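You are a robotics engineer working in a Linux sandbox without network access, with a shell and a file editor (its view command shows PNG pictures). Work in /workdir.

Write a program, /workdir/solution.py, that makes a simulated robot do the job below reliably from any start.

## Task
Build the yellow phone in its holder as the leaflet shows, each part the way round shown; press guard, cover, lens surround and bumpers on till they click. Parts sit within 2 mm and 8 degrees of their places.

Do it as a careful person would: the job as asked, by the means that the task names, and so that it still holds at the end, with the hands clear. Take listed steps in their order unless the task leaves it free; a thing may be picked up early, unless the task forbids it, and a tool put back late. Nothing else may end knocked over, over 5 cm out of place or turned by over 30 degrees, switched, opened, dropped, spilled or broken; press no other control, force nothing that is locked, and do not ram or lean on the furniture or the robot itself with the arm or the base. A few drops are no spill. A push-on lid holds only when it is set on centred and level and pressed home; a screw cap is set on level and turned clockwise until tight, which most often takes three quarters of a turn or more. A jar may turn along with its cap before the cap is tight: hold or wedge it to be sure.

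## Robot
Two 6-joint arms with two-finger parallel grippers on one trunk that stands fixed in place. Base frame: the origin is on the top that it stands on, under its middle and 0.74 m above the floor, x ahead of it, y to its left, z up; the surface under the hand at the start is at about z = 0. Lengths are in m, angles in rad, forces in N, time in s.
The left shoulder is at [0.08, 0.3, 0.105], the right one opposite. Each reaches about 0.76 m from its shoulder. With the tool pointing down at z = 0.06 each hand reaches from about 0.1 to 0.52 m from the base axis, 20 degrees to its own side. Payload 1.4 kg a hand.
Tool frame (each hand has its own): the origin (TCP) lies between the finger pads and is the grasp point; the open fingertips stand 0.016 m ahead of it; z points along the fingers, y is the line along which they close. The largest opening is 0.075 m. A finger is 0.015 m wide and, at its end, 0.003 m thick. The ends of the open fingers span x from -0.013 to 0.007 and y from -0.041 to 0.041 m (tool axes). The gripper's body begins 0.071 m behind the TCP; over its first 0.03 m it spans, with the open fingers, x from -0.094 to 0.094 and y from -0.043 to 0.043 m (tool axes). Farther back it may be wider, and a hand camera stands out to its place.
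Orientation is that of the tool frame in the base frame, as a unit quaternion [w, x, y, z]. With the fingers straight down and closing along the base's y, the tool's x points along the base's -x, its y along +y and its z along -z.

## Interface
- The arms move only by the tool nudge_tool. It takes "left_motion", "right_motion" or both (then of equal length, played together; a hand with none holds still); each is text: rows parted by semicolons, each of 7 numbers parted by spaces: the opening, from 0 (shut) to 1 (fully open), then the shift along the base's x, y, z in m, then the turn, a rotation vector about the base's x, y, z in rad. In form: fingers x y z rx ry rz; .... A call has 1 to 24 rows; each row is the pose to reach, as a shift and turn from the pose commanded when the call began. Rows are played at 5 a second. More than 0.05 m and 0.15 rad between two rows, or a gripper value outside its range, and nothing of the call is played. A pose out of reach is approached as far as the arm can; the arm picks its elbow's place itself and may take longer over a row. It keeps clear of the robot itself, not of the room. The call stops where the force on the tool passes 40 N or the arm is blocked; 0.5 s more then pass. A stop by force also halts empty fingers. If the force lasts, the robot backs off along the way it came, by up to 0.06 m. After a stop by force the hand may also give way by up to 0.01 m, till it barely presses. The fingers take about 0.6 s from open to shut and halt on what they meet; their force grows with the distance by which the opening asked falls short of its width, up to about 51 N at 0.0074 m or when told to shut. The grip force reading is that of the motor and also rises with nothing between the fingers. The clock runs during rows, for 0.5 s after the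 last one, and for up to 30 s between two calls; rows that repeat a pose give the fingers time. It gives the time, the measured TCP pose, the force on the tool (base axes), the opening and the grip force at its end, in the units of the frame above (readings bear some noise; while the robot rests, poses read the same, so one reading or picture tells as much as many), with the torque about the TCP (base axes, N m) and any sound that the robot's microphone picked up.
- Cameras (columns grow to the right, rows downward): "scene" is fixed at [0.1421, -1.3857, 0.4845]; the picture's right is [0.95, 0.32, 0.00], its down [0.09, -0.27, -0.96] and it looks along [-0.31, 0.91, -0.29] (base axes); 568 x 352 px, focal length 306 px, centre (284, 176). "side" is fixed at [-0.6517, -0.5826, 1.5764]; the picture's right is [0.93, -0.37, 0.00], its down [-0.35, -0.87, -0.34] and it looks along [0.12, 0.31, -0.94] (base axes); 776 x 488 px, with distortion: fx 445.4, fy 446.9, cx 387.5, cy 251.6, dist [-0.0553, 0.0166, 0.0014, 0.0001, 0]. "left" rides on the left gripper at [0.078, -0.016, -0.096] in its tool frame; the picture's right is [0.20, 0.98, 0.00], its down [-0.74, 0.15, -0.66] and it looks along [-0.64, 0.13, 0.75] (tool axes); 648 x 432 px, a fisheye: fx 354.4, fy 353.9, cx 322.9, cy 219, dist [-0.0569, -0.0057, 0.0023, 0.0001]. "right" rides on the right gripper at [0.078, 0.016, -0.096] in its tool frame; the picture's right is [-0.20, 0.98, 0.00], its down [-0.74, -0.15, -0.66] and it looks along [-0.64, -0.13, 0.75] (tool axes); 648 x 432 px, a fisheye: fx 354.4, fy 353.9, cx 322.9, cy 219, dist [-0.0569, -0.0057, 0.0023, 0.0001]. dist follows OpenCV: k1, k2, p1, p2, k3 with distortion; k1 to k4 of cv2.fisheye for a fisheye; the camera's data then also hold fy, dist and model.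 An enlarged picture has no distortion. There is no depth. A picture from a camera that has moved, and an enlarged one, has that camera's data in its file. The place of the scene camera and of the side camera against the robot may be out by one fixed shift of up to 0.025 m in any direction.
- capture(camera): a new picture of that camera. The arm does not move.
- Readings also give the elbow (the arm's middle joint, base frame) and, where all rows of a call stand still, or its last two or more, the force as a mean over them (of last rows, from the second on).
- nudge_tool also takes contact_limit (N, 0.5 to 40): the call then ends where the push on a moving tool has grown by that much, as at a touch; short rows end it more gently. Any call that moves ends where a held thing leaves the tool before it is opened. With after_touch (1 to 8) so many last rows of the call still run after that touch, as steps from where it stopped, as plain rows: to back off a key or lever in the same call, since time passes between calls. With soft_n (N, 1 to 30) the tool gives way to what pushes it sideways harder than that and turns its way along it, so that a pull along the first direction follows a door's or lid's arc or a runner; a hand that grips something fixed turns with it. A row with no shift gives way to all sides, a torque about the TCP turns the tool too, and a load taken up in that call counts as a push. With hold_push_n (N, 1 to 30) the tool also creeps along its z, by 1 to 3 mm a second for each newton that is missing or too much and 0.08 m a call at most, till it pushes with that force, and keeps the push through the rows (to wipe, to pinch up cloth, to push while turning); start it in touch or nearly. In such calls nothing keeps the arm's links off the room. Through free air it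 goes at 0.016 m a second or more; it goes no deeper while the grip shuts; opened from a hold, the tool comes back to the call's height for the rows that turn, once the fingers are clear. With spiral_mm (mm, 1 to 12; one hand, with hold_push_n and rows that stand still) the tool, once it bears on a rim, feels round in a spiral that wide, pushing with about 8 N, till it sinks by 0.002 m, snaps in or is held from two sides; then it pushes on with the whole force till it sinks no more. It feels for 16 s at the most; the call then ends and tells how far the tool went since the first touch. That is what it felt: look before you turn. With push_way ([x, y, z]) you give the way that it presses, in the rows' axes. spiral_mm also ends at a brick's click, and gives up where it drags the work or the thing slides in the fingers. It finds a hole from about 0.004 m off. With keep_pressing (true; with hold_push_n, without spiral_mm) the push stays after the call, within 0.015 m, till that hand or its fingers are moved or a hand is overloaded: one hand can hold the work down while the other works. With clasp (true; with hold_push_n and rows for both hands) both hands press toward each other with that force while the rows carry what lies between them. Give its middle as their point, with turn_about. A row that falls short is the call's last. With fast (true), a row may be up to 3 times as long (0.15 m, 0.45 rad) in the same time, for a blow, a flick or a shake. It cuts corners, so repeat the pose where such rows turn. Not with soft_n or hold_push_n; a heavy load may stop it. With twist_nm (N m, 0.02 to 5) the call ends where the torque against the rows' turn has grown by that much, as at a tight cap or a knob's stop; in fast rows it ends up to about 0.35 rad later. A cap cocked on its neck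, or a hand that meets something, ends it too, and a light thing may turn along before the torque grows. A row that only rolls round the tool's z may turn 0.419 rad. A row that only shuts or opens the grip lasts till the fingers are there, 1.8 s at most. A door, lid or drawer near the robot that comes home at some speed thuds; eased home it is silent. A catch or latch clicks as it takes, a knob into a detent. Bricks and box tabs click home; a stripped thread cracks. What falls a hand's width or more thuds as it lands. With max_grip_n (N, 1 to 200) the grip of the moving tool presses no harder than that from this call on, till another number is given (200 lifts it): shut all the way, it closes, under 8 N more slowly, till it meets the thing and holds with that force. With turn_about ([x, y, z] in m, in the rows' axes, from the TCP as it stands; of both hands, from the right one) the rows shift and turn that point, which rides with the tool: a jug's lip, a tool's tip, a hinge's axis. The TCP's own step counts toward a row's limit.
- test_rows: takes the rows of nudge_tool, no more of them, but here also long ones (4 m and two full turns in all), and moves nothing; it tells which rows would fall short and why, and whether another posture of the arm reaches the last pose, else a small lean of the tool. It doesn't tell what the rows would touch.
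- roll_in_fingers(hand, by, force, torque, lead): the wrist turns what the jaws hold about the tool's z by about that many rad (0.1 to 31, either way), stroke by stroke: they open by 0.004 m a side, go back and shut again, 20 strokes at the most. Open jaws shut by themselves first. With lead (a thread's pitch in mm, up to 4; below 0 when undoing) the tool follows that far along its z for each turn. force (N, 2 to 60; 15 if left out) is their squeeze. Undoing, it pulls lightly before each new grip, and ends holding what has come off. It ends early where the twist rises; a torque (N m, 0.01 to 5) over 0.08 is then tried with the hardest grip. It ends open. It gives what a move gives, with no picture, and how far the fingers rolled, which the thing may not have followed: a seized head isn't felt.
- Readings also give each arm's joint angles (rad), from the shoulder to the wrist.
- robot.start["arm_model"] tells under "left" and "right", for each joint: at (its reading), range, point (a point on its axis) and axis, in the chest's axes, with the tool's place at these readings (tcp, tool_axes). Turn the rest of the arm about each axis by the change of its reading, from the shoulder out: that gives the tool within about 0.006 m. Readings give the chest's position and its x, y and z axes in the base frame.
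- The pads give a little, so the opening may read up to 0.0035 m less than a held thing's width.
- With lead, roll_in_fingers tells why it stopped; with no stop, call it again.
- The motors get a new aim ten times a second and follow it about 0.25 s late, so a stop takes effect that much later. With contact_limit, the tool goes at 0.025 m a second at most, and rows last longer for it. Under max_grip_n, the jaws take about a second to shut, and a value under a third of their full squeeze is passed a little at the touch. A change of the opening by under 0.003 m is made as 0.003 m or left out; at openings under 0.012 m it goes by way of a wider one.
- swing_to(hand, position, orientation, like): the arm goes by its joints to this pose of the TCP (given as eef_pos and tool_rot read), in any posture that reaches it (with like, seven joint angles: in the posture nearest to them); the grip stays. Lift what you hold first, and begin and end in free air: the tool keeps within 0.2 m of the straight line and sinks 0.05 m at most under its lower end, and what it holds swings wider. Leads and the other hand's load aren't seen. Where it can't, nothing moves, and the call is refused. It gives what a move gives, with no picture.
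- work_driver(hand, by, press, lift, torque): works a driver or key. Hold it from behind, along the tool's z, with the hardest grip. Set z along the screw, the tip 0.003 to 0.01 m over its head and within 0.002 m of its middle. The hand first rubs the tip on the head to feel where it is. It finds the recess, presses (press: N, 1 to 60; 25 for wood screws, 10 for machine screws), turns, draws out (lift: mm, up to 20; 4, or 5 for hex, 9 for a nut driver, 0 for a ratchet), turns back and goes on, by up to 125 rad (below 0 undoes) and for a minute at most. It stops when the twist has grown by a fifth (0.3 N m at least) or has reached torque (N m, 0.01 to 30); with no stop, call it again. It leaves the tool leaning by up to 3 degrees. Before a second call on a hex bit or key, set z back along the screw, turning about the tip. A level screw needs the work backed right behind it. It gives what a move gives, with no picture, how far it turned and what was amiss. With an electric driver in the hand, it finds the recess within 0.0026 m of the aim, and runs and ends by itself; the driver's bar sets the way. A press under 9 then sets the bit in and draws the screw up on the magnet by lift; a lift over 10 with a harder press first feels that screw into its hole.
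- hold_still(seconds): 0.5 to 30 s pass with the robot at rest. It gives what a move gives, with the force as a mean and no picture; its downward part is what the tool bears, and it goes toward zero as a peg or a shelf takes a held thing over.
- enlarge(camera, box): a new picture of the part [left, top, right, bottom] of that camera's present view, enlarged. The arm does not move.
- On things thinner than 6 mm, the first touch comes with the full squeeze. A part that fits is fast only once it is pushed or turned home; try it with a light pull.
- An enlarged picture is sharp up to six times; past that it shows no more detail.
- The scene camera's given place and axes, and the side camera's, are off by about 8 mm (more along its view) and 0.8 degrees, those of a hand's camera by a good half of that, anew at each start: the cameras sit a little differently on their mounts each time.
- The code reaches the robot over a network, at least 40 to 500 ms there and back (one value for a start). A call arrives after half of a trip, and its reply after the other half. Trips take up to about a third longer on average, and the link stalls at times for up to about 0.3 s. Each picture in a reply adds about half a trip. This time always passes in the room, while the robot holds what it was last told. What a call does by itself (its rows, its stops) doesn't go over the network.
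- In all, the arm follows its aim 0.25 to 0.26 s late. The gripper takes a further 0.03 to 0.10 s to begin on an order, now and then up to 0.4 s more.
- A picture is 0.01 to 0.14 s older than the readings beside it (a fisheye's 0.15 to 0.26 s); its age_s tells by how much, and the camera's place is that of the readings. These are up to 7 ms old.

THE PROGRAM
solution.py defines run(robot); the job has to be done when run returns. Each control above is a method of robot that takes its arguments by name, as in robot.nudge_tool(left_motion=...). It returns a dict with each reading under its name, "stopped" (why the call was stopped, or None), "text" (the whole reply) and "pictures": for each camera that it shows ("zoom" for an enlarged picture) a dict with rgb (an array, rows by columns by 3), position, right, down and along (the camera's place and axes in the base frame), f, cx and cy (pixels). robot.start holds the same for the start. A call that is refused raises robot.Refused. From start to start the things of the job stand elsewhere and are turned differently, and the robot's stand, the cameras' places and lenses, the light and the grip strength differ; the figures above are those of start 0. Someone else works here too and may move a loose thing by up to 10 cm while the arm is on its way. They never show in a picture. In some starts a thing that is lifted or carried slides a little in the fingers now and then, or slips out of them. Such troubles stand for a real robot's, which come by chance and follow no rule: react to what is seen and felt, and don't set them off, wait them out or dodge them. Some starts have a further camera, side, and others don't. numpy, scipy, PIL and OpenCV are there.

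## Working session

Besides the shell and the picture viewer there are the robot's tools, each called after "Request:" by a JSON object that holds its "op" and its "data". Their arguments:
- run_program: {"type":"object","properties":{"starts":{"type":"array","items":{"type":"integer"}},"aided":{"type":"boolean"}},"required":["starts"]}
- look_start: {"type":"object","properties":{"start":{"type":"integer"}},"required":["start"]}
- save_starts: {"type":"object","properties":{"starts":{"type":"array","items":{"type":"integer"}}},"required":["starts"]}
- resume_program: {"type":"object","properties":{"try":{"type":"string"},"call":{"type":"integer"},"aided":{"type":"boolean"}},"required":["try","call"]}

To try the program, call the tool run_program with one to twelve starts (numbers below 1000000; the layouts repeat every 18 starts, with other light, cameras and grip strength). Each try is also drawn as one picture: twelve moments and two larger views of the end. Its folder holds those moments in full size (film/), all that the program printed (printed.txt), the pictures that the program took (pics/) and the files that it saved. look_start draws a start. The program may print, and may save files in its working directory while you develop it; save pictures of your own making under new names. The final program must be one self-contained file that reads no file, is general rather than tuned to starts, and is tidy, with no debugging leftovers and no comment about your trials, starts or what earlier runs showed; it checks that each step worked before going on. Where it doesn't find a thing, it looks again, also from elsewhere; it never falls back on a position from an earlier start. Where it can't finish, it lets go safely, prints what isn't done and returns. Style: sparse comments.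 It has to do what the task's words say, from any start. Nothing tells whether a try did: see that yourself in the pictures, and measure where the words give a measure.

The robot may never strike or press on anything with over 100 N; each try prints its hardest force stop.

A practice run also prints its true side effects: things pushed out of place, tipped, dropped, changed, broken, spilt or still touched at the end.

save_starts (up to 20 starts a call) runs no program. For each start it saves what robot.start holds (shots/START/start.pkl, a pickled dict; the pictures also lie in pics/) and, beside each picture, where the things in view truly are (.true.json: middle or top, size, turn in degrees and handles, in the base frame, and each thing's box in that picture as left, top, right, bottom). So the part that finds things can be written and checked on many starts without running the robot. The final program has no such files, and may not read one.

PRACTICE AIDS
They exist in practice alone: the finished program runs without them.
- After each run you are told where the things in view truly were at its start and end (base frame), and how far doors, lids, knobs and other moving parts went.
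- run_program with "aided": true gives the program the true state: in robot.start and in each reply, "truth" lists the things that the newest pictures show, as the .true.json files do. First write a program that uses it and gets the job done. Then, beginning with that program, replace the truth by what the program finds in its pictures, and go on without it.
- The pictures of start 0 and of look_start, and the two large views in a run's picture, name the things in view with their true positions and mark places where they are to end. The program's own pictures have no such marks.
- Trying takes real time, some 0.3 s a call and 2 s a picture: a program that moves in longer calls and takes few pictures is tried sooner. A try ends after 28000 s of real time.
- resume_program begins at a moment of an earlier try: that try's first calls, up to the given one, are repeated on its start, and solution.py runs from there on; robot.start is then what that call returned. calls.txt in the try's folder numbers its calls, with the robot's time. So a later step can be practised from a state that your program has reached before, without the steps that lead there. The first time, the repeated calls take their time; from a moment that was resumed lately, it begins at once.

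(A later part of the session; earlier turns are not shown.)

Request:
{"op": "run_program", "data": {"starts": [260,261,262,263,264,265,266,267,268,269,270,271], "aided": false}}

```text
start 260: the program ran to its end; ended at 2383 s after 1042 calls; force stops 0; side effects: none; picture: runs/057_start260/film.png
truly, at the start (base frame, m): blue camera module middle [0.506, 0.265, 0.004], turned -30.0 degrees; selfie camera module middle [0.425, 0.324, 0.012], turned -121.0 degrees; black loudspeaker middle [0.315, -0.025, 0.013], turned -90.0 degrees; green port board middle [0.315, -0.08, 0.018], turned -90.0 degrees; green logic board middle [0.4, 0.225, 0.018], turned -90.0 degrees; orange-banded battery middle [0.375, -0.034, 0.013], turned 10.0 degrees; white board guard middle [0.4, 0.295, 0.018], turned -90.0 degrees; ribbed back cover middle [0.43, 0.09, 0.019], turned -90.0 degrees; silver lens surround middle [0.415, -0.125, 0.018], turned -90.0 degrees; yellow polishing cloth middle [0.408, -0.339, 0.016], its own corners [[0.403, -0.342, 0.001], [0.362, -0.431, 0.002], [0.423, -0.447, 0.009], [0.488, -0.222, 0.003]], 36% lying open; yellow phone frame middle [0.32, 0.09, 0.016], turned -90.0 degrees; blue work board middle [0.33, 0.09, 0.009], turned -90.0 degrees; purple screen cloth middle [0.417, 0.558, 0.014], its own corners [[0.31, 0.602, 0.009], [0.326, 0.579, 0.001], [0.496, 0.534, 0.001], [0.491, 0.64, 0.001]], 36% lying open; phone building leaflet middle [0.625, 0.09, 0.133], turned -90.0 degrees; new white battery middle [0.31, 0.33, -0.316], turned -90.0 degrees; keypad handset middle [0.39, 0.19, -0.316], turned -90.0 degrees
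truly, at the end (base frame, m): large camera module middle [0.328, 0.148, 0.017], turned 90.0 degrees; blue camera module middle [0.312, 0.147, 0.017], turned 180.0 degrees; red earpiece middle [0.298, 0.148, 0.016], turned 90.0 degrees; vibration motor middle [0.301, 0.037, 0.016], turned 90.0 degrees; black loudspeaker middle [0.339, 0.037, 0.017], turned -90.0 degrees; green port board middle [0.32, 0.037, 0.015], turned -90.0 degrees; green logic board middle [0.321, 0.125, 0.015], turned -90.0 degrees; orange-banded battery middle [0.32, 0.08, 0.017], turned -90.0 degrees; white board guard middle [0.32, 0.125, 0.019], turned -90.0 degrees; ribbed back cover middle [0.32, 0.09, 0.024], turned -90.0 degrees; orange corner bumper middle [0.344, 0.15, 0.028], turned -78.0 degrees; orange corner bumper middle [0.296, 0.03, 0.028], turned -127.0 degrees; orange corner bumper middle [0.344, 0.03, 0.028], turned -104.0 degrees; yellow polishing cloth middle [0.408, -0.339, 0.016], its own corners [[0.403, -0.342, 0.001], [0.362, -0.431, 0.002], [0.423, -0.447, 0.009], [0.488, -0.222, 0.003]], 36% lying open; purple screen cloth middle [0.417, 0.558, 0.014], its own corners [[0.31, 0.602, 0.009], [0.326, 0.579, 0.001], [0.496, 0.534, 0.001], [0.491, 0.64, 0.001]], 36% lying open; yellow phone frame middle [0.32, 0.09, 0.016], turned -90.0 degrees

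start 261: the program ran to its end; ended at 2575 s after 1252 calls; force stops 0; side effects: none; picture: runs/057_start261/film.png
truly, at the start (base frame, m): large camera module middle [0.391, 0.186, 0.013], turned -47.0 degrees; blue camera module middle [0.38, 0.234, 0.004], turned -143.0 degrees; red earpiece middle [0.282, 0.119, 0.012], turned -119.0 degrees; black loudspeaker middle [0.356, -0.163, 0.013], turned 37.0 degrees; green port board middle [0.365, -0.23, 0.018], turned -90.0 degrees; green logic board middle [0.45, 0.075, 0.018], turned -90.0 degrees; orange-banded battery middle [0.489, -0.201, 0.013], turned -131.0 degrees; white board guard middle [0.45, 0.145, 0.018], turned -90.0 degrees; ribbed back cover middle [0.48, -0.06, 0.019], turned -90.0 degrees; silver lens surround middle [0.465, -0.275, 0.018], turned -90.0 degrees; orange corner bumper middle [0.27, -0.349, 0.003], turned 11.0 degrees; orange corner bumper middle [0.263, -0.304, 0.012], turned -22.0 degrees; purple screen cloth middle [0.467, 0.408, 0.014], its own corners [[0.36, 0.452, 0.009], [0.376, 0.429, 0.001], [0.546, 0.384, 0.001], [0.541, 0.49, 0.001]], 36% lying open; yellow polishing cloth middle [0.458, -0.489, 0.016], its own corners [[0.453, -0.492, 0.001], [0.412, -0.581, 0.002], [0.473, -0.597, 0.009], [0.538, -0.372, 0.003]], 36% lying open; yellow phone frame middle [0.37, -0.06, 0.016], turned -90.0 degrees; blue work board middle [0.38, -0.06, 0.009], turned -90.0 degrees
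truly, at the end (base frame, m): large camera module middle [0.377, -0.003, 0.017], turned -90.0 degrees; red earpiece middle [0.348, -0.003, 0.016], turned 90.0 degrees; vibration motor middle [0.352, -0.113, 0.016], turned -89.0 degrees; black loudspeaker middle [0.39, -0.114, 0.017], turned 92.0 degrees; green port board middle [0.371, -0.114, 0.015], turned -90.0 degrees; green logic board middle [0.371, -0.026, 0.015], turned -90.0 degrees; orange-banded battery middle [0.37, -0.07, 0.017], turned -90.0 degrees; white board guard middle [0.37, -0.026, 0.019], turned -89.0 degrees; ribbed back cover middle [0.37, -0.06, 0.024], turned -90.0 degrees; silver lens surround middle [0.37, -0.003, 0.027], turned -90.0 degrees; orange corner bumper middle [0.347, -0.12, 0.028], turned 61.0 degrees; orange corner bumper middle [0.394, -0.12, 0.028], turned -133.0 degrees; orange corner bumper middle [0.347, 0.0, 0.028], turned -167.0 degrees; yellow polishing cloth middle [0.458, -0.489, 0.016], its own corners [[0.453, -0.492, 0.001], [0.412, -0.581, 0.002], [0.473, -0.597, 0.009], [0.538, -0.372, 0.003]], 36% lying open; purple screen cloth middle [0.467, 0.408, 0.014], its own corners [[0.36, 0.452, 0.009], [0.376, 0.429, 0.001], [0.546, 0.384, 0.001], [0.541, 0.49, 0.001]], 36% lying open; blue pressure bar middle [0.355, -0.523, -0.151], turned -90.0 degrees
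bumper: the right hand did not get to [-248. -257.   42.]
bumper: the right hand did not get to [-248. -258.   42.]
bumper: the right hand did not get to [-221. -222.   42.]

start 262: the program ran to its end; ended at 2291 s after 1076 calls; force stops 0; side effects: none; picture: runs/057_start262/film.png
truly, at the start (base frame, m): large camera module middle [0.279, 0.188, 0.013], turned -92.0 degrees; blue camera module middle [0.433, -0.064, 0.013], turned 161.0 degrees; selfie camera module middle [0.392, 0.094, 0.012], turned 5.0 degrees; black loudspeaker middle [0.434, -0.261, 0.013], turned -75.0 degrees; green port board middle [0.265, -0.23, 0.018], turned -90.0 degrees; green logic board middle [0.35, 0.075, 0.018], turned -90.0 degrees; orange-banded battery middle [0.425, -0.182, 0.013], turned -101.0 degrees; white board guard middle [0.35, 0.145, 0.018], turned -90.0 degrees; ribbed back cover middle [0.38, -0.06, 0.019], turned -90.0 degrees; silver lens surround middle [0.365, -0.275, 0.018], turned -90.0 degrees; purple screen cloth middle [0.367, 0.408, 0.014], its own corners [[0.26, 0.452, 0.009], [0.276, 0.429, 0.001], [0.446, 0.384, 0.001], [0.441, 0.49, 0.001]], 36% lying open; yellow polishing cloth middle [0.358, -0.489, 0.016], its own corners [[0.353, -0.492, 0.001], [0.312, -0.581, 0.002], [0.373, -0.597, 0.009], [0.438, -0.372, 0.003]], 36% lying open; blue work board middle [0.28, -0.06, 0.009], turned -90.0 degrees; yellow phone frame middle [0.27, -0.06, 0.016], turned -90.0 degrees; grey work board middle [0.32, -0.325, -0.156], turned -90.0 degrees; phone building leaflet middle [0.575, -0.06, 0.133], turned -90.0 degrees
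truly, at the end (base frame, m): blue camera module middle [0.261, -0.003, 0.017], turned -179.0 degrees; red earpiece middle [0.247, -0.003, 0.016], turned -88.0 degrees; vibration motor middle [0.251, -0.113, 0.016], turned 91.0 degrees; black loudspeaker middle [0.29, -0.113, 0.017], turned 90.0 degrees; green logic board middle [0.27, -0.025, 0.015], turned -89.0 degrees; orange-banded battery middle [0.27, -0.07, 0.017], turned -89.0 degrees; white board guard middle [0.27, -0.025, 0.019], turned -89.0 degrees; ribbed back cover middle [0.27, -0.06, 0.024], turned -90.0 degrees; silver lens surround middle [0.27, -0.003, 0.027], turned -90.0 degrees; orange corner bumper middle [0.293, 0.0, 0.028], turned -179.0 degrees; orange corner bumper middle [0.247, -0.12, 0.028], turned 115.0 degrees; orange corner bumper middle [0.246, 0.0, 0.028], turned 24.0 degrees; orange corner bumper middle [0.294, -0.12, 0.028], turned -101.0 degrees; purple screen cloth middle [0.367, 0.408, 0.014], its own corners [[0.26, 0.452, 0.009], [0.276, 0.429, 0.001], [0.446, 0.384, 0.001], [0.441, 0.49, 0.001]], 36% lying open; yellow polishing cloth middle [0.358, -0.489, 0.016], its own corners [[0.353, -0.492, 0.001], [0.312, -0.581, 0.002], [0.373, -0.597, 0.009], [0.438, -0.372, 0.003]], 36% lying open; blue pressure bar middle [0.255, -0.523, -0.151], turned -90.0 degrees
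bumper: the right hand did not get to [-130. -213.   42.]

start 263: the program ran to its end; ended at 2411 s after 1119 calls; force stops 0; side effects: none; picture: runs/057_start263/film.png
truly, at the start (base frame, m): large camera module middle [0.539, 0.048, 0.013], turned -12.0 degrees; blue camera module middle [0.556, -0.053, 0.004], turned 133.0 degrees; selfie camera module middle [0.412, 0.156, 0.012], turned -41.0 degrees; red earpiece middle [0.328, -0.119, 0.012], turned -56.0 degrees; vibration motor middle [0.282, -0.108, 0.012], turned -8.0 degrees; black loudspeaker middle [0.418, -0.197, 0.013], turned -43.0 degrees; green port board middle [0.365, -0.18, 0.018], turned -90.0 degrees; green logic board middle [0.45, 0.125, 0.018], turned -90.0 degrees; orange-banded battery middle [0.51, -0.127, 0.013], turned -109.0 degrees; white board guard middle [0.45, 0.195, 0.018], turned -90.0 degrees; ribbed back cover middle [0.48, -0.01, 0.019], turned -90.0 degrees; silver lens surround middle [0.465, -0.225, 0.018], turned -90.0 degrees; orange corner bumper middle [0.319, -0.234, 0.012], turned 68.0 degrees; orange corner bumper middle [0.267, -0.285, 0.003], turned 130.0 degrees; yellow polishing cloth middle [0.458, -0.439, 0.016], its own corners [[0.453, -0.442, 0.001], [0.412, -0.531, 0.002], [0.473, -0.547, 0.009], [0.538, -0.322, 0.003]], 36% lying open; purple screen cloth middle [0.467, 0.458, 0.014], its own corners [[0.36, 0.502, 0.009], [0.376, 0.479, 0.001], [0.546, 0.434, 0.001], [0.541, 0.54, 0.001]], 36% lying open
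truly, at the end (base frame, m): large camera module middle [0.376, 0.047, 0.017], turned -89.0 degrees; blue camera module middle [0.36, 0.046, 0.017], turned -179.0 degrees; selfie camera module middle [0.391, 0.047, 0.016], turned 91.0 degrees; red earpiece middle [0.346, 0.046, 0.016], turned -89.0 degrees; vibration motor middle [0.352, -0.064, 0.016], turned 91.0 degrees; black loudspeaker middle [0.39, -0.064, 0.017], turned 91.0 degrees; green port board middle [0.371, -0.064, 0.015], turned -89.0 degrees; green logic board middle [0.369, 0.024, 0.015], turned -89.0 degrees; orange-banded battery middle [0.371, -0.021, 0.017], turned -89.0 degrees; white board guard middle [0.37, 0.024, 0.019], turned -89.0 degrees; ribbed back cover middle [0.37, -0.01, 0.024], turned -89.0 degrees; silver lens surround middle [0.37, 0.047, 0.027], turned -89.0 degrees; orange corner bumper middle [0.393, 0.05, 0.028], turned 99.0 degrees; orange corner bumper middle [0.394, -0.07, 0.028], turned -116.0 degrees; orange corner bumper middle [0.347, -0.07, 0.028], turned -50.0 degrees; orange corner bumper middle [0.346, 0.05, 0.028], turned 178.0 degrees
bumper: the fingers did not get hold of the bumper

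start 264: the program ran to its end; ended at 3515 s after 1602 calls; force stops 0; side effects: none; picture: runs/057_start264/film.png
truly, at the start (base frame, m): large camera module middle [0.427, 0.011, 0.013], turned -23.0 degrees; blue camera module middle [0.539, 0.167, 0.013], turned -46.0 degrees; selfie camera module middle [0.405, 0.148, 0.012], turned 37.0 degrees; vibration motor middle [0.259, 0.174, 0.012], turned 176.0 degrees; black loudspeaker middle [0.439, -0.111, 0.013], turned 33.0 degrees; green port board middle [0.365, -0.13, 0.018], turned -90.0 degrees; green logic board middle [0.45, 0.175, 0.018], turned -90.0 degrees; orange-banded battery middle [0.517, -0.112, 0.013], turned 78.0 degrees; white board guard middle [0.45, 0.245, 0.018], turned -90.0 degrees; ribbed back cover middle [0.48, 0.04, 0.019], turned -90.0 degrees; silver lens surround middle [0.465, -0.175, 0.018], turned -90.0 degrees; orange corner bumper middle [0.269, 0.225, 0.012], turned -16.0 degrees; orange corner bumper middle [0.275, -0.238, 0.005], turned -5.0 degrees; yellow polishing cloth middle [0.458, -0.389, 0.016], its own corners [[0.453, -0.392, 0.001], [0.412, -0.481, 0.002], [0.473, -0.497, 0.009], [0.538, -0.272, 0.003]], 36% lying open; purple screen cloth middle [0.467, 0.508, 0.014], its own corners [[0.36, 0.552, 0.009], [0.376, 0.529, 0.001], [0.546, 0.484, 0.001], [0.541, 0.59, 0.001]], 36% lying open; yellow phone frame middle [0.37, 0.04, 0.016], turned -90.0 degrees
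truly, at the end (base frame, m): large camera module middle [0.378, 0.097, 0.017], turned -180.0 degrees; blue camera module middle [0.362, 0.097, 0.017], turned -90.0 degrees; selfie camera module middle [0.393, 0.097, 0.016], turned 1.0 degrees; red earpiece middle [0.348, 0.098, 0.016], turned -90.0 degrees; vibration motor middle [0.352, -0.013, 0.016], turned 90.0 degrees; black loudspeaker middle [0.39, -0.013, 0.017], turned 90.0 degrees; green port board middle [0.371, -0.013, 0.015], turned -90.0 degrees; green logic board middle [0.37, 0.075, 0.015], turned -90.0 degrees; orange-banded battery middle [0.371, 0.03, 0.017], turned -90.0 degrees; white board guard middle [0.37, 0.075, 0.019], turned -90.0 degrees; ribbed back cover middle [0.37, 0.04, 0.024], turned -90.0 degrees; orange corner bumper middle [0.394, 0.1, 0.028], turned -49.0 degrees; orange corner bumper middle [0.394, -0.02, 0.028], turned -70.0 degrees; orange corner bumper middle [0.347, -0.02, 0.028], turned -65.0 degrees; yellow polishing cloth middle [0.458, -0.389, 0.016], its own corners [[0.453, -0.392, 0.001], [0.412, -0.481, 0.002], [0.473, -0.497, 0.009], [0.538, -0.272, 0.003]], 36% lying open; purple screen cloth middle [0.467, 0.508, 0.014], its own corners [[0.36, 0.552, 0.009], [0.376, 0.529, 0.001], [0.546, 0.484, 0.001], [0.541, 0.59, 0.001]], 36% lying open
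large camera: the large camera did not go home
large camera: it slipped out of the fingers
bumper: the bumper did not go home
bumper: the bumper is not as it was
bumper: the bumper is not as it was

start 265: the program ran to its end; ended at 3106 s after 1373 calls; force stops 1, the hardest at 40 N; side effects: none; picture: runs/057_start265/film.png
truly, at the start (base frame, m): large camera module middle [0.533, 0.196, 0.013], turned 60.0 degrees; blue camera module middle [0.434, 0.253, 0.004], turned -37.0 degrees; selfie camera module middle [0.443, 0.043, 0.012], turned 94.0 degrees; vibration motor middle [0.285, -0.079, 0.012], turned 41.0 degrees; black loudspeaker middle [0.404, -0.178, 0.013], turned -65.0 degrees; green port board middle [0.365, -0.18, 0.018], turned -90.0 degrees; green logic board middle [0.45, 0.125, 0.018], turned -90.0 degrees; orange-banded battery middle [0.465, -0.15, 0.013], turned -90.0 degrees; white board guard middle [0.45, 0.195, 0.018], turned -90.0 degrees; ribbed back cover middle [0.48, -0.01, 0.019], turned -90.0 degrees; silver lens surround middle [0.465, -0.225, 0.018], turned -90.0 degrees; orange corner bumper middle [0.275, -0.123, 0.012], turned -176.0 degrees; orange corner bumper middle [0.318, -0.205, 0.012], turned -32.0 degrees; orange corner bumper middle [0.271, -0.248, 0.012], turned 92.0 degrees; yellow polishing cloth middle [0.458, -0.439, 0.016], its own corners [[0.453, -0.442, 0.001], [0.412, -0.531, 0.002], [0.473, -0.547, 0.009], [0.538, -0.322, 0.003]], 36% lying open; purple screen cloth middle [0.467, 0.458, 0.014], its own corners [[0.36, 0.502, 0.009], [0.376, 0.479, 0.001], [0.546, 0.434, 0.001], [0.541, 0.54, 0.001]], 36% lying open
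truly, at the end (base frame, m): selfie camera module middle [0.393, 0.047, 0.016], turned 90.0 degrees; red earpiece middle [0.348, 0.047, 0.016], turned 90.0 degrees; vibration motor middle [0.351, -0.064, 0.016], turned 90.0 degrees; black loudspeaker middle [0.389, -0.064, 0.017], turned -90.0 degrees; green port board middle [0.37, -0.064, 0.015], turned -90.0 degrees; green logic board middle [0.371, 0.024, 0.015], turned -90.0 degrees; orange-banded battery middle [0.371, -0.02, 0.017], turned -90.0 degrees; white board guard middle [0.37, 0.024, 0.019], turned -91.0 degrees; ribbed back cover middle [0.37, -0.01, 0.024], turned -90.0 degrees; orange corner bumper middle [0.394, 0.05, 0.028], turned -157.0 degrees; orange corner bumper middle [0.394, -0.07, 0.028], turned 115.0 degrees; orange corner bumper middle [0.347, -0.07, 0.028], turned -165.0 degrees; yellow polishing cloth middle [0.458, -0.439, 0.016], its own corners [[0.453, -0.442, 0.001], [0.412, -0.531, 0.002], [0.473, -0.547, 0.009], [0.538, -0.322, 0.003]], 36% lying open; purple screen cloth middle [0.467, 0.458, 0.014], its own corners [[0.36, 0.502, 0.009], [0.376, 0.479, 0.001], [0.546, 0.434, 0.001], [0.541, 0.54, 0.001]], 36% lying open; blue pressure bar middle [0.355, -0.528, -0.151], turned -90.0 degrees; grey work board middle [0.42, -0.275, -0.156], turned -90.0 degrees
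bumper: the bumper is not as it was
bumper: the bumper is not as it was

start 266: the program ran to its end; ended at 2850 s after 1227 calls; force stops 0; side effects: none; picture: runs/057_start266/film.png
truly, at the start (base frame, m): large camera module middle [0.398, 0.255, 0.004], turned 67.0 degrees; blue camera module middle [0.467, 0.218, 0.013], turned -49.0 degrees; selfie camera module middle [0.481, 0.011, 0.012], turned 93.0 degrees; black loudspeaker middle [0.5, -0.158, 0.008], turned -160.0 degrees; green port board middle [0.315, -0.18, 0.018], turned -90.0 degrees; green logic board middle [0.4, 0.125, 0.018], turned -90.0 degrees; orange-banded battery middle [0.415, -0.15, 0.013], turned -90.0 degrees; white board guard middle [0.4, 0.195, 0.018], turned -90.0 degrees; ribbed back cover middle [0.43, -0.01, 0.019], turned -90.0 degrees; silver lens surround middle [0.415, -0.225, 0.018], turned -90.0 degrees; orange corner bumper middle [0.268, 0.099, 0.012], turned -47.0 degrees; orange corner bumper middle [0.248, -0.281, 0.003], turned 94.0 degrees; orange corner bumper middle [0.269, -0.315, 0.003], turned -25.0 degrees; yellow polishing cloth middle [0.408, -0.439, 0.016], its own corners [[0.403, -0.442, 0.001], [0.362, -0.531, 0.002], [0.423, -0.547, 0.009], [0.488, -0.322, 0.003]], 36% lying open; purple screen cloth middle [0.417, 0.458, 0.014], its own corners [[0.31, 0.502, 0.009], [0.326, 0.479, 0.001], [0.496, 0.434, 0.001], [0.491, 0.54, 0.001]], 36% lying open; grey work board middle [0.37, -0.275, -0.156], turned -90.0 degrees
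truly, at the end (base frame, m): selfie camera module middle [0.343, 0.047, 0.016], turned 90.0 degrees; red earpiece middle [0.298, 0.047, 0.016], turned -92.0 degrees; vibration motor middle [0.301, -0.063, 0.016], turned 90.0 degrees; black loudspeaker middle [0.339, -0.063, 0.017], turned -91.0 degrees; green port board middle [0.32, -0.063, 0.015], turned -90.0 degrees; green logic board middle [0.32, 0.025, 0.015], turned -91.0 degrees; orange-banded battery middle [0.32, -0.02, 0.017], turned -91.0 degrees; white board guard middle [0.32, 0.024, 0.019], turned -90.0 degrees; ribbed back cover middle [0.32, -0.01, 0.024], turned -90.0 degrees; orange corner bumper middle [0.344, 0.05, 0.028], turned 89.0 degrees; orange corner bumper middle [0.343, -0.07, 0.028], turned 123.0 degrees; orange corner bumper middle [0.297, 0.05, 0.028], turned -131.0 degrees; orange corner bumper middle [0.296, -0.07, 0.028], turned 139.0 degrees; yellow polishing cloth middle [0.408, -0.439, 0.016], its own corners [[0.403, -0.442, 0.001], [0.362, -0.531, 0.002], [0.423, -0.547, 0.009], [0.488, -0.322, 0.003]], 36% lying open; purple screen cloth middle [0.417, 0.458, 0.014], its own corners [[0.31, 0.502, 0.009], [0.326, 0.479, 0.001], [0.496, 0.434, 0.001], [0.491, 0.54, 0.001]], 36% lying open; blue pressure bar middle [0.435, -0.528, -0.151], turned -90.0 degrees

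start 267: the program ran to its end; ended at 2912 s after 1319 calls; force stops 0; side effects: none; picture: runs/057_start267/film.png
truly, at the start (base frame, m): large camera module middle [0.512, 0.241, 0.013], turned 150.0 degrees; blue camera module middle [0.378, 0.345, 0.006], turned -7.0 degrees; selfie camera module middle [0.501, 0.321, 0.012], turned 63.0 degrees; black loudspeaker middle [0.436, -0.078, 0.013], turned -162.0 degrees; green port board middle [0.365, -0.08, 0.018], turned -90.0 degrees; green logic board middle [0.45, 0.225, 0.018], turned -90.0 degrees; orange-banded battery middle [0.522, -0.054, 0.013], turned -167.0 degrees; white board guard middle [0.45, 0.295, 0.018], turned -90.0 degrees; ribbed back cover middle [0.48, 0.09, 0.019], turned -90.0 degrees; silver lens surround middle [0.465, -0.125, 0.018], turned -90.0 degrees; orange corner bumper middle [0.293, 0.102, 0.012], turned -60.0 degrees; orange corner bumper middle [0.321, -0.036, 0.012], turned -117.0 degrees; orange corner bumper middle [0.321, -0.19, 0.003], turned 115.0 degrees; yellow polishing cloth middle [0.458, -0.339, 0.016], its own corners [[0.453, -0.342, 0.001], [0.412, -0.431, 0.002], [0.473, -0.447, 0.009], [0.538, -0.222, 0.003]], 36% lying open; yellow phone frame middle [0.37, 0.09, 0.016], turned -90.0 degrees; blue work board middle [0.38, 0.09, 0.009], turned -90.0 degrees
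truly, at the end (base frame, m): large camera module middle [0.377, 0.147, 0.017], turned -179.0 degrees; red earpiece middle [0.347, 0.147, 0.016], turned -89.0 degrees; vibration motor middle [0.351, 0.036, 0.016], turned 91.0 degrees; black loudspeaker middle [0.39, 0.037, 0.017], turned -89.0 degrees; green port board middle [0.371, 0.036, 0.015], turned -90.0 degrees; green logic board middle [0.37, 0.124, 0.015], turned -89.0 degrees; orange-banded battery middle [0.371, 0.079, 0.017], turned -89.0 degrees; white board guard middle [0.37, 0.124, 0.019], turned -89.0 degrees; ribbed back cover middle [0.37, 0.09, 0.024], turned -90.0 degrees; orange corner bumper middle [0.393, 0.15, 0.028], turned 55.0 degrees; orange corner bumper middle [0.346, 0.15, 0.028], turned 39.0 degrees; orange corner bumper middle [0.394, 0.03, 0.028], turned -44.0 degrees; orange corner bumper middle [0.347, 0.03, 0.028], turned -98.0 degrees; yellow polishing cloth middle [0.458, -0.339, 0.016], its own corners [[0.453, -0.342, 0.001], [0.412, -0.431, 0.002], [0.473, -0.447, 0.009], [0.538, -0.222, 0.003]], 36% lying open; purple screen cloth middle [0.467, 0.558, 0.014], its own corners [[0.36, 0.602, 0.009], [0.376, 0.579, 0.001], [0.546, 0.534, 0.001], [0.541, 0.64, 0.001]], 36% lying open; blue pressure bar middle [0.355, -0.428, -0.151], turned -90.0 degrees
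bumper: the fingers did not get hold of the bumper

start 268: the program ran to its end; ended at 2776 s after 1306 calls; force stops 0; side effects: none; picture: runs/057_start268/film.png
truly, at the start (base frame, m): large camera module middle [0.544, -0.142, 0.01], turned -59.0 degrees; blue camera module middle [0.562, -0.109, 0.004], turned 168.0 degrees; selfie camera module middle [0.514, 0.109, 0.012], turned 18.0 degrees; vibration motor middle [0.296, -0.212, 0.012], turned -147.0 degrees; black loudspeaker middle [0.414, -0.301, 0.013], turned 48.0 degrees; green port board middle [0.365, -0.28, 0.018], turned -90.0 degrees; green logic board middle [0.45, 0.025, 0.018], turned -90.0 degrees; orange-banded battery middle [0.496, -0.272, 0.013], turned 180.0 degrees; white board guard middle [0.45, 0.095, 0.018], turned -90.0 degrees; ribbed back cover middle [0.48, -0.11, 0.019], turned -90.0 degrees; silver lens surround middle [0.465, -0.325, 0.018], turned -90.0 degrees; orange corner bumper middle [0.235, -0.261, 0.012], turned -32.0 degrees; orange corner bumper middle [0.261, -0.234, 0.012], turned -132.0 degrees; purple screen cloth middle [0.467, 0.358, 0.014], its own corners [[0.36, 0.402, 0.009], [0.376, 0.379, 0.001], [0.546, 0.334, 0.001], [0.541, 0.44, 0.001]], 36% lying open; yellow phone frame middle [0.37, -0.11, 0.016], turned -90.0 degrees; blue work board middle [0.38, -0.11, 0.009], turned -90.0 degrees
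truly, at the end (base frame, m): large camera module middle [0.378, -0.053, 0.017], turned 2.0 degrees; blue camera module middle [0.362, -0.053, 0.017], turned -90.0 degrees; vibration motor middle [0.351, -0.163, 0.016], turned -90.0 degrees; black loudspeaker middle [0.39, -0.163, 0.017], turned 90.0 degrees; green port board middle [0.37, -0.163, 0.015], turned -90.0 degrees; green logic board middle [0.371, -0.075, 0.015], turned -90.0 degrees; orange-banded battery middle [0.371, -0.12, 0.017], turned -90.0 degrees; white board guard middle [0.37, -0.075, 0.019], turned -90.0 degrees; ribbed back cover middle [0.37, -0.11, 0.024], turned -90.0 degrees; silver lens surround middle [0.37, -0.053, 0.027], turned 90.0 degrees; orange corner bumper middle [0.347, -0.17, 0.028], turned -167.0 degrees; orange corner bumper middle [0.394, -0.17, 0.028], turned 51.0 degrees; orange corner bumper middle [0.346, -0.05, 0.028], turned 139.0 degrees; orange corner bumper middle [0.394, -0.05, 0.028], turned 177.0 degrees; yellow polishing cloth middle [0.458, -0.539, 0.016], its own corners [[0.453, -0.542, 0.001], [0.412, -0.631, 0.002], [0.473, -0.647, 0.009], [0.538, -0.422, 0.003]], 36% lying open; purple screen cloth middle [0.467, 0.358, 0.014], its own corners [[0.36, 0.402, 0.009], [0.376, 0.379, 0.001], [0.546, 0.334, 0.001], [0.541, 0.44, 0.001]], 36% lying open
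battery: it slipped out of the fingers
bumper: it slipped out of the fingers

start 269: the program ran to its end; ended at 2752 s after 1213 calls; force stops 0; side effects: none; picture: runs/057_start269/film.png
truly, at the start (base frame, m): large camera module middle [0.503, 0.192, 0.013], turned 60.0 degrees; blue camera module middle [0.454, 0.369, 0.004], turned -12.0 degrees; selfie camera module middle [0.514, 0.32, 0.012], turned -2.0 degrees; black loudspeaker middle [0.414, -0.091, 0.013], turned 29.0 degrees; green port board middle [0.365, -0.08, 0.018], turned -90.0 degrees; green logic board middle [0.45, 0.225, 0.018], turned -90.0 degrees; orange-banded battery middle [0.504, -0.061, 0.013], turned -95.0 degrees; white board guard middle [0.45, 0.295, 0.018], turned -90.0 degrees; ribbed back cover middle [0.48, 0.09, 0.019], turned -90.0 degrees; silver lens surround middle [0.465, -0.125, 0.018], turned -90.0 degrees; orange corner bumper middle [0.255, -0.175, 0.003], turned -14.0 degrees; yellow polishing cloth middle [0.458, -0.339, 0.016], its own corners [[0.453, -0.342, 0.001], [0.412, -0.431, 0.002], [0.473, -0.447, 0.009], [0.538, -0.222, 0.003]], 36% lying open; yellow phone frame middle [0.37, 0.09, 0.016], turned -90.0 degrees; blue work board middle [0.38, 0.09, 0.009], turned -90.0 degrees; purple screen cloth middle [0.467, 0.558, 0.014], its own corners [[0.36, 0.602, 0.009], [0.376, 0.579, 0.001], [0.546, 0.534, 0.001], [0.541, 0.64, 0.001]], 36% lying open; phone building leaflet middle [0.675, 0.083, 0.133], turned -91.0 degrees
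truly, at the end (base frame, m): large camera module middle [0.378, 0.148, 0.017], turned 0.0 degrees; red earpiece middle [0.349, 0.148, 0.016], turned 90.0 degrees; vibration motor middle [0.352, 0.037, 0.016], turned 90.0 degrees; black loudspeaker middle [0.39, 0.037, 0.017], turned 90.0 degrees; green port board middle [0.371, 0.037, 0.015], turned -90.0 degrees; green logic board middle [0.371, 0.125, 0.015], turned -90.0 degrees; orange-banded battery middle [0.371, 0.08, 0.017], turned -90.0 degrees; white board guard middle [0.37, 0.125, 0.019], turned -90.0 degrees; ribbed back cover middle [0.37, 0.09, 0.024], turned -90.0 degrees; silver lens surround middle [0.371, 0.147, 0.027], turned -90.0 degrees; orange corner bumper middle [0.394, 0.15, 0.028], turned -90.0 degrees; orange corner bumper middle [0.394, 0.03, 0.028], turned -179.0 degrees; orange corner bumper middle [0.347, 0.03, 0.028], turned 98.0 degrees; yellow polishing cloth middle [0.458, -0.339, 0.016], its own corners [[0.453, -0.342, 0.001], [0.412, -0.431, 0.002], [0.473, -0.447, 0.009], [0.538, -0.222, 0.003]], 36% lying open; purple screen cloth middle [0.467, 0.558, 0.014], its own corners [[0.36, 0.602, 0.009], [0.376, 0.579, 0.001], [0.546, 0.534, 0.001], [0.541, 0.64, 0.001]], 36% lying open; yellow phone frame middle [0.37, 0.09, 0.016], turned -90.0 degrees
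large camera: the fingers did not get hold of the large camera
earpiece: it slipped out of the fingers
bumper: the bumper is not as it was

start 270: the program ran to its end; ended at 2342 s after 1101 calls; force stops 0; side effects: none; picture: runs/057_start270/film.png
truly, at the start (base frame, m): large camera module middle [0.479, 0.233, 0.013], turned 152.0 degrees; blue camera module middle [0.427, 0.002, 0.013], turned 84.0 degrees; selfie camera module middle [0.53, 0.277, 0.003], turned -36.0 degrees; red earpiece middle [0.319, 0.161, 0.012], turned 174.0 degrees; vibration motor middle [0.291, 0.067, 0.012], turned -114.0 degrees; black loudspeaker middle [0.534, -0.156, 0.013], turned -79.0 degrees; green port board middle [0.365, -0.18, 0.018], turned -90.0 degrees; green logic board middle [0.45, 0.125, 0.018], turned -90.0 degrees; orange-banded battery middle [0.432, -0.13, 0.013], turned 103.0 degrees; white board guard middle [0.45, 0.195, 0.018], turned -90.0 degrees; ribbed back cover middle [0.48, -0.01, 0.019], turned -90.0 degrees; silver lens surround middle [0.465, -0.225, 0.018], turned -90.0 degrees; orange corner bumper middle [0.257, -0.075, 0.012], turned 71.0 degrees; orange corner bumper middle [0.245, -0.223, 0.012], turned 120.0 degrees; orange corner bumper middle [0.238, -0.299, 0.003], turned -180.0 degrees; yellow polishing cloth middle [0.458, -0.439, 0.016], its own corners [[0.453, -0.442, 0.001], [0.412, -0.531, 0.002], [0.473, -0.547, 0.009], [0.538, -0.322, 0.003]], 36% lying open
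truly, at the end (base frame, m): blue camera module middle [0.361, 0.047, 0.017], turned 1.0 degrees; red earpiece middle [0.348, 0.047, 0.016], turned 90.0 degrees; vibration motor middle [0.351, -0.063, 0.016], turned -90.0 degrees; black loudspeaker middle [0.389, -0.064, 0.017], turned -90.0 degrees; green port board middle [0.37, -0.064, 0.015], turned -90.0 degrees; green logic board middle [0.369, 0.025, 0.015], turned -90.0 degrees; orange-banded battery middle [0.37, -0.02, 0.017], turned -90.0 degrees; white board guard middle [0.37, 0.024, 0.019], turned -90.0 degrees; ribbed back cover middle [0.37, -0.01, 0.024], turned -90.0 degrees; orange corner bumper middle [0.393, -0.07, 0.028], turned -22.0 degrees; orange corner bumper middle [0.346, 0.05, 0.028], turned 179.0 degrees; orange corner bumper middle [0.346, -0.07, 0.028], turned 175.0 degrees; yellow polishing cloth middle [0.458, -0.439, 0.016], its own corners [[0.453, -0.442, 0.001], [0.412, -0.531, 0.002], [0.473, -0.547, 0.009], [0.538, -0.322, 0.003]], 36% lying open; purple screen cloth middle [0.467, 0.458, 0.014], its own corners [[0.36, 0.502, 0.009], [0.376, 0.479, 0.001], [0.546, 0.434, 0.001], [0.541, 0.54, 0.001]], 36% lying open; blue pressure bar middle [0.355, -0.418, -0.151], turned -90.0 degrees; blue pressure bar middle [0.355, -0.473, -0.151], turned -90.0 degrees
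loudspeaker: the fingers did not get hold of the loudspeaker

start 271: the program ran to its end; ended at 2079 s after 988 calls; force stops 0; side effects: none; picture: runs/057_start271/film.png
truly, at the start (base frame, m): large camera module middle [0.4, 0.332, 0.004], turned -129.0 degrees; blue camera module middle [0.272, 0.146, 0.013], turned -177.0 degrees; selfie camera module middle [0.282, 0.287, 0.012], turned -56.0 degrees; black loudspeaker middle [0.28, -0.092, 0.013], turned 127.0 degrees; green port board middle [0.265, -0.13, 0.018], turned -90.0 degrees; green logic board middle [0.35, 0.175, 0.018], turned -90.0 degrees; orange-banded battery middle [0.405, -0.108, 0.013], turned 104.0 degrees; white board guard middle [0.35, 0.245, 0.018], turned -90.0 degrees; ribbed back cover middle [0.38, 0.04, 0.019], turned -90.0 degrees; silver lens surround middle [0.365, -0.175, 0.018], turned -90.0 degrees; yellow polishing cloth middle [0.358, -0.389, 0.016], its own corners [[0.353, -0.392, 0.001], [0.312, -0.481, 0.002], [0.373, -0.497, 0.009], [0.438, -0.272, 0.003]], 36% lying open; purple screen cloth middle [0.367, 0.508, 0.014], its own corners [[0.26, 0.552, 0.009], [0.276, 0.529, 0.001], [0.446, 0.484, 0.001], [0.441, 0.59, 0.001]], 36% lying open; grey work board middle [0.32, -0.225, -0.156], turned -90.0 degrees; blue work board middle [0.28, 0.04, 0.009], turned -90.0 degrees; yellow phone frame middle [0.27, 0.04, 0.016], turned -90.0 degrees; phone building leaflet middle [0.555, 0.034, 0.133], turned -90.0 degrees
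truly, at the end (base frame, m): blue camera module middle [0.262, 0.097, 0.017], turned 90.0 degrees; red earpiece middle [0.248, 0.097, 0.016], turned 91.0 degrees; vibration motor middle [0.252, -0.013, 0.016], turned -90.0 degrees; black loudspeaker middle [0.29, -0.013, 0.017], turned -90.0 degrees; green port board middle [0.271, -0.013, 0.015], turned -90.0 degrees; green logic board middle [0.271, 0.075, 0.015], turned -90.0 degrees; orange-banded battery middle [0.27, 0.03, 0.017], turned -90.0 degrees; white board guard middle [0.27, 0.074, 0.019], turned -89.0 degrees; ribbed back cover middle [0.27, 0.04, 0.024], turned -90.0 degrees; orange corner bumper middle [0.294, 0.1, 0.028], turned 81.0 degrees; orange corner bumper middle [0.247, -0.02, 0.028], turned 167.0 degrees; orange corner bumper middle [0.294, -0.02, 0.028], turned -82.0 degrees; orange corner bumper middle [0.247, 0.1, 0.028], turned -123.0 degrees; yellow polishing cloth middle [0.358, -0.389, 0.016], its own corners [[0.353, -0.392, 0.001], [0.312, -0.481, 0.002], [0.373, -0.497, 0.009], [0.438, -0.272, 0.003]], 36% lying open; purple screen cloth middle [0.367, 0.508, 0.014], its own corners [[0.26, 0.552, 0.009], [0.276, 0.529, 0.001], [0.446, 0.484, 0.001], [0.441, 0.59, 0.001]], 36% lying open; blue pressure bar middle [0.255, -0.478, -0.151], turned -90.0 degrees
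```

```bash
cd /workdir && cat dev/last.py dev/sur.py && python3 dev/last.py 057 2; python3 dev/sur.py 057 260 264 265 266 267 270 271; ls -la pics/a.jpg pics/c.jpg; cmp solution.py /tmp/solution_057.py && echo same
```

```text
import sys,glob,cv2,numpy as np
tiles=[]
for d in sorted(glob.glob('/workdir/runs/'+sys.argv[1]+'*')):
    f=sorted(glob.glob(d+'/pics/*.png'),key=lambda p:int(p.split('/')[-1].split('_')[0]))[-int(sys.argv[2]) if len(sys.argv)>2 else -1]
    im=cv2.resize(cv2.imread(f),(400,400),interpolation=cv2.INTER_AREA); cv2.putText(im,d[-3:],(5,22),0,0.8,(0,0,255),2); tiles.append(im)
while len(tiles)%4: tiles.append(tiles[0]*0)
cv2.imwrite('/workdir/pics/a.jpg',np.vstack([np.hstack(tiles[i:i+4]) for i in range(0,len(tiles),4)]))
import glob,cv2,numpy as np,os,sys
rows=[]
for s in sys.argv[2:]:
    d=f'runs/{sys.argv[1]}_start{s}'
    fs=sorted(glob.glob(d+'/pics/*_zoom.png'),key=lambda f:int(os.path.basename(f).split('_')[0]))[-75:]
    sc=[]
    for f in fs:
        im=cv2.imread(f); h=cv2.cvtColor(im,cv2.COLOR_BGR2HSV)
        yel=((h[...,0]>17)&(h[...,0]<32)&(h[...,1]>150)).mean()
        sc.append(yel)
    good=[f for f,y in zip(fs,sc) if y>0.012]
    pick=[good[int(i)] for i in np.linspace(0,len(good)-1,6)]
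    ims=[]
    for f in pick:
        im=cv2.resize(cv2.imread(f),(320,320)); cv2.putText(im,s+':'+os.path.basename(f).split('_')[0],(3,18),0,.6,(0,0,255),2); ims.append(im)
    rows.append(np.hstack(ims))
cv2.imwrite('pics/c.jpg',np.vstack(rows))
-rw-r--r-- 1 agent agent  441991 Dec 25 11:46 pics/a.jpg
-rw-r--r-- 1 agent agent 1311206 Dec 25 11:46 pics/c.jpg
same
```

View /workdir/pics/a.jpg

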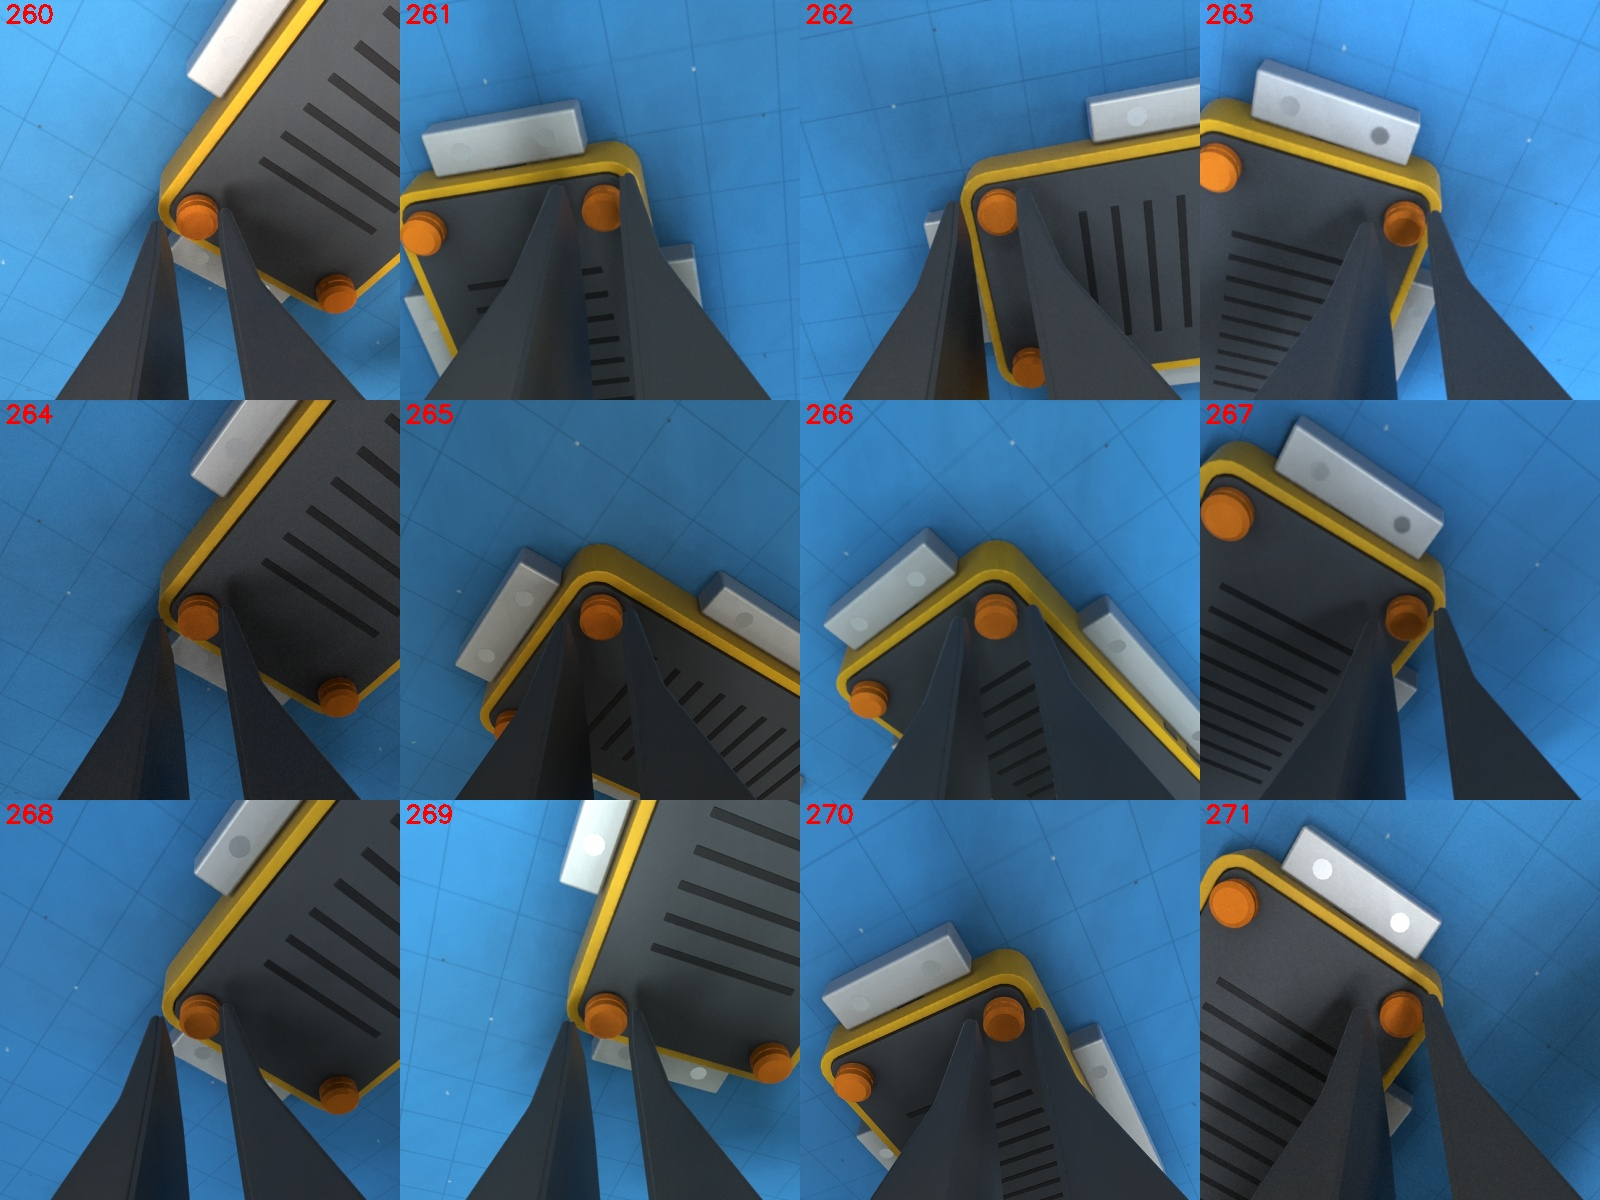

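View /workdir/pics/c.jpg

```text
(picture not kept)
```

```bash
cd /workdir && grep -n -i "stop\|force" runs/057_start265/calls.txt | head; head -3 runs/057_start265/calls.txt | cut -c1-300; ls runs/057_start265 runs/057_start265/film | head -30; python3 - <<'E'
import glob,cv2,numpy as np,os
tiles=[]
def zooms(s):
    return sorted(glob.glob(f'runs/057_start{s}/pics/*_zoom.png'),key=lambda f:int(os.path.basename(f).split('_')[0]))
def score(f):
    im=cv2.imread(f); h=cv2.cvtColor(cv2.resize(im,(300,300)),cv2.COLOR_BGR2HSV)
    red=(((h[...,0]<5)|(h[...,0]>172))&(h[...,1]>140)&(h[...,2]>70)).mean()
    yel=((h[...,0]>17)&(h[...,0]<32)&(h[...,1]>150)).mean()
    grn=((h[...,0]>55)&(h[...,0]<88)&(h[...,1]>110)).mean()
    return red,yel,grn
for s in range(260,272):
    fs=zooms(s); sc=[score(f) for f in fs]
    c=[(r,f) for f,(r,y,g) in zip(fs,sc) if y>0.02 and g>0.012 and r>0.0004]
    f=max(c)[1] if c else fs[len(fs)//2]
    im=cv2.resize(cv2.imread(f),(480,480),interpolation=cv2.INTER_AREA); cv2.putText(im,f'{s}:'+os.path.basename(f).split('_')[0],(3,20),0,.7,(0,0,255),2); tiles.append(im)
cv2.imwrite('pics/a.jpg',np.vstack([np.hstack(tiles[i:i+4]) for i in range(0,12,4)]))
fs=[f for f in zooms(264) if 940<int(os.path.basename(f).split('_')[0])<1270]
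fs=[f for f in fs if score(f)[1]>0.012]
pick=[fs[int(i)] for i in np.linspace(0,len(fs)-1,12)]
t=[]
for f in pick:
    im=cv2.resize(cv2.imread(f),(320,320)); cv2.putText(im,'264:'+os.path.basename(f).split('_')[0],(3,18),0,.6,(0,0,255),2); t.append(im)
cv2.imwrite('pics/c.jpg',np.vstack([np.hstack(t[i:i+4]) for i in range(0,12,4)]))
E
```

```text
1 1.9 s nudge_tool
2 3.9 s nudge_tool
3 4.1 s enlarge
runs/057_start265:
calls.txt
film
film.png
pics
printed.txt
solution.py

runs/057_start265/film:
00_0s.png
01_54s.png
02_136s.png
03_263s.png
04_514s.png
05_790s.png
06_1088s.png
07_1341s.png
08_1834s.png
09_2257s.png
10_2928s.png
11_3106s.png
```

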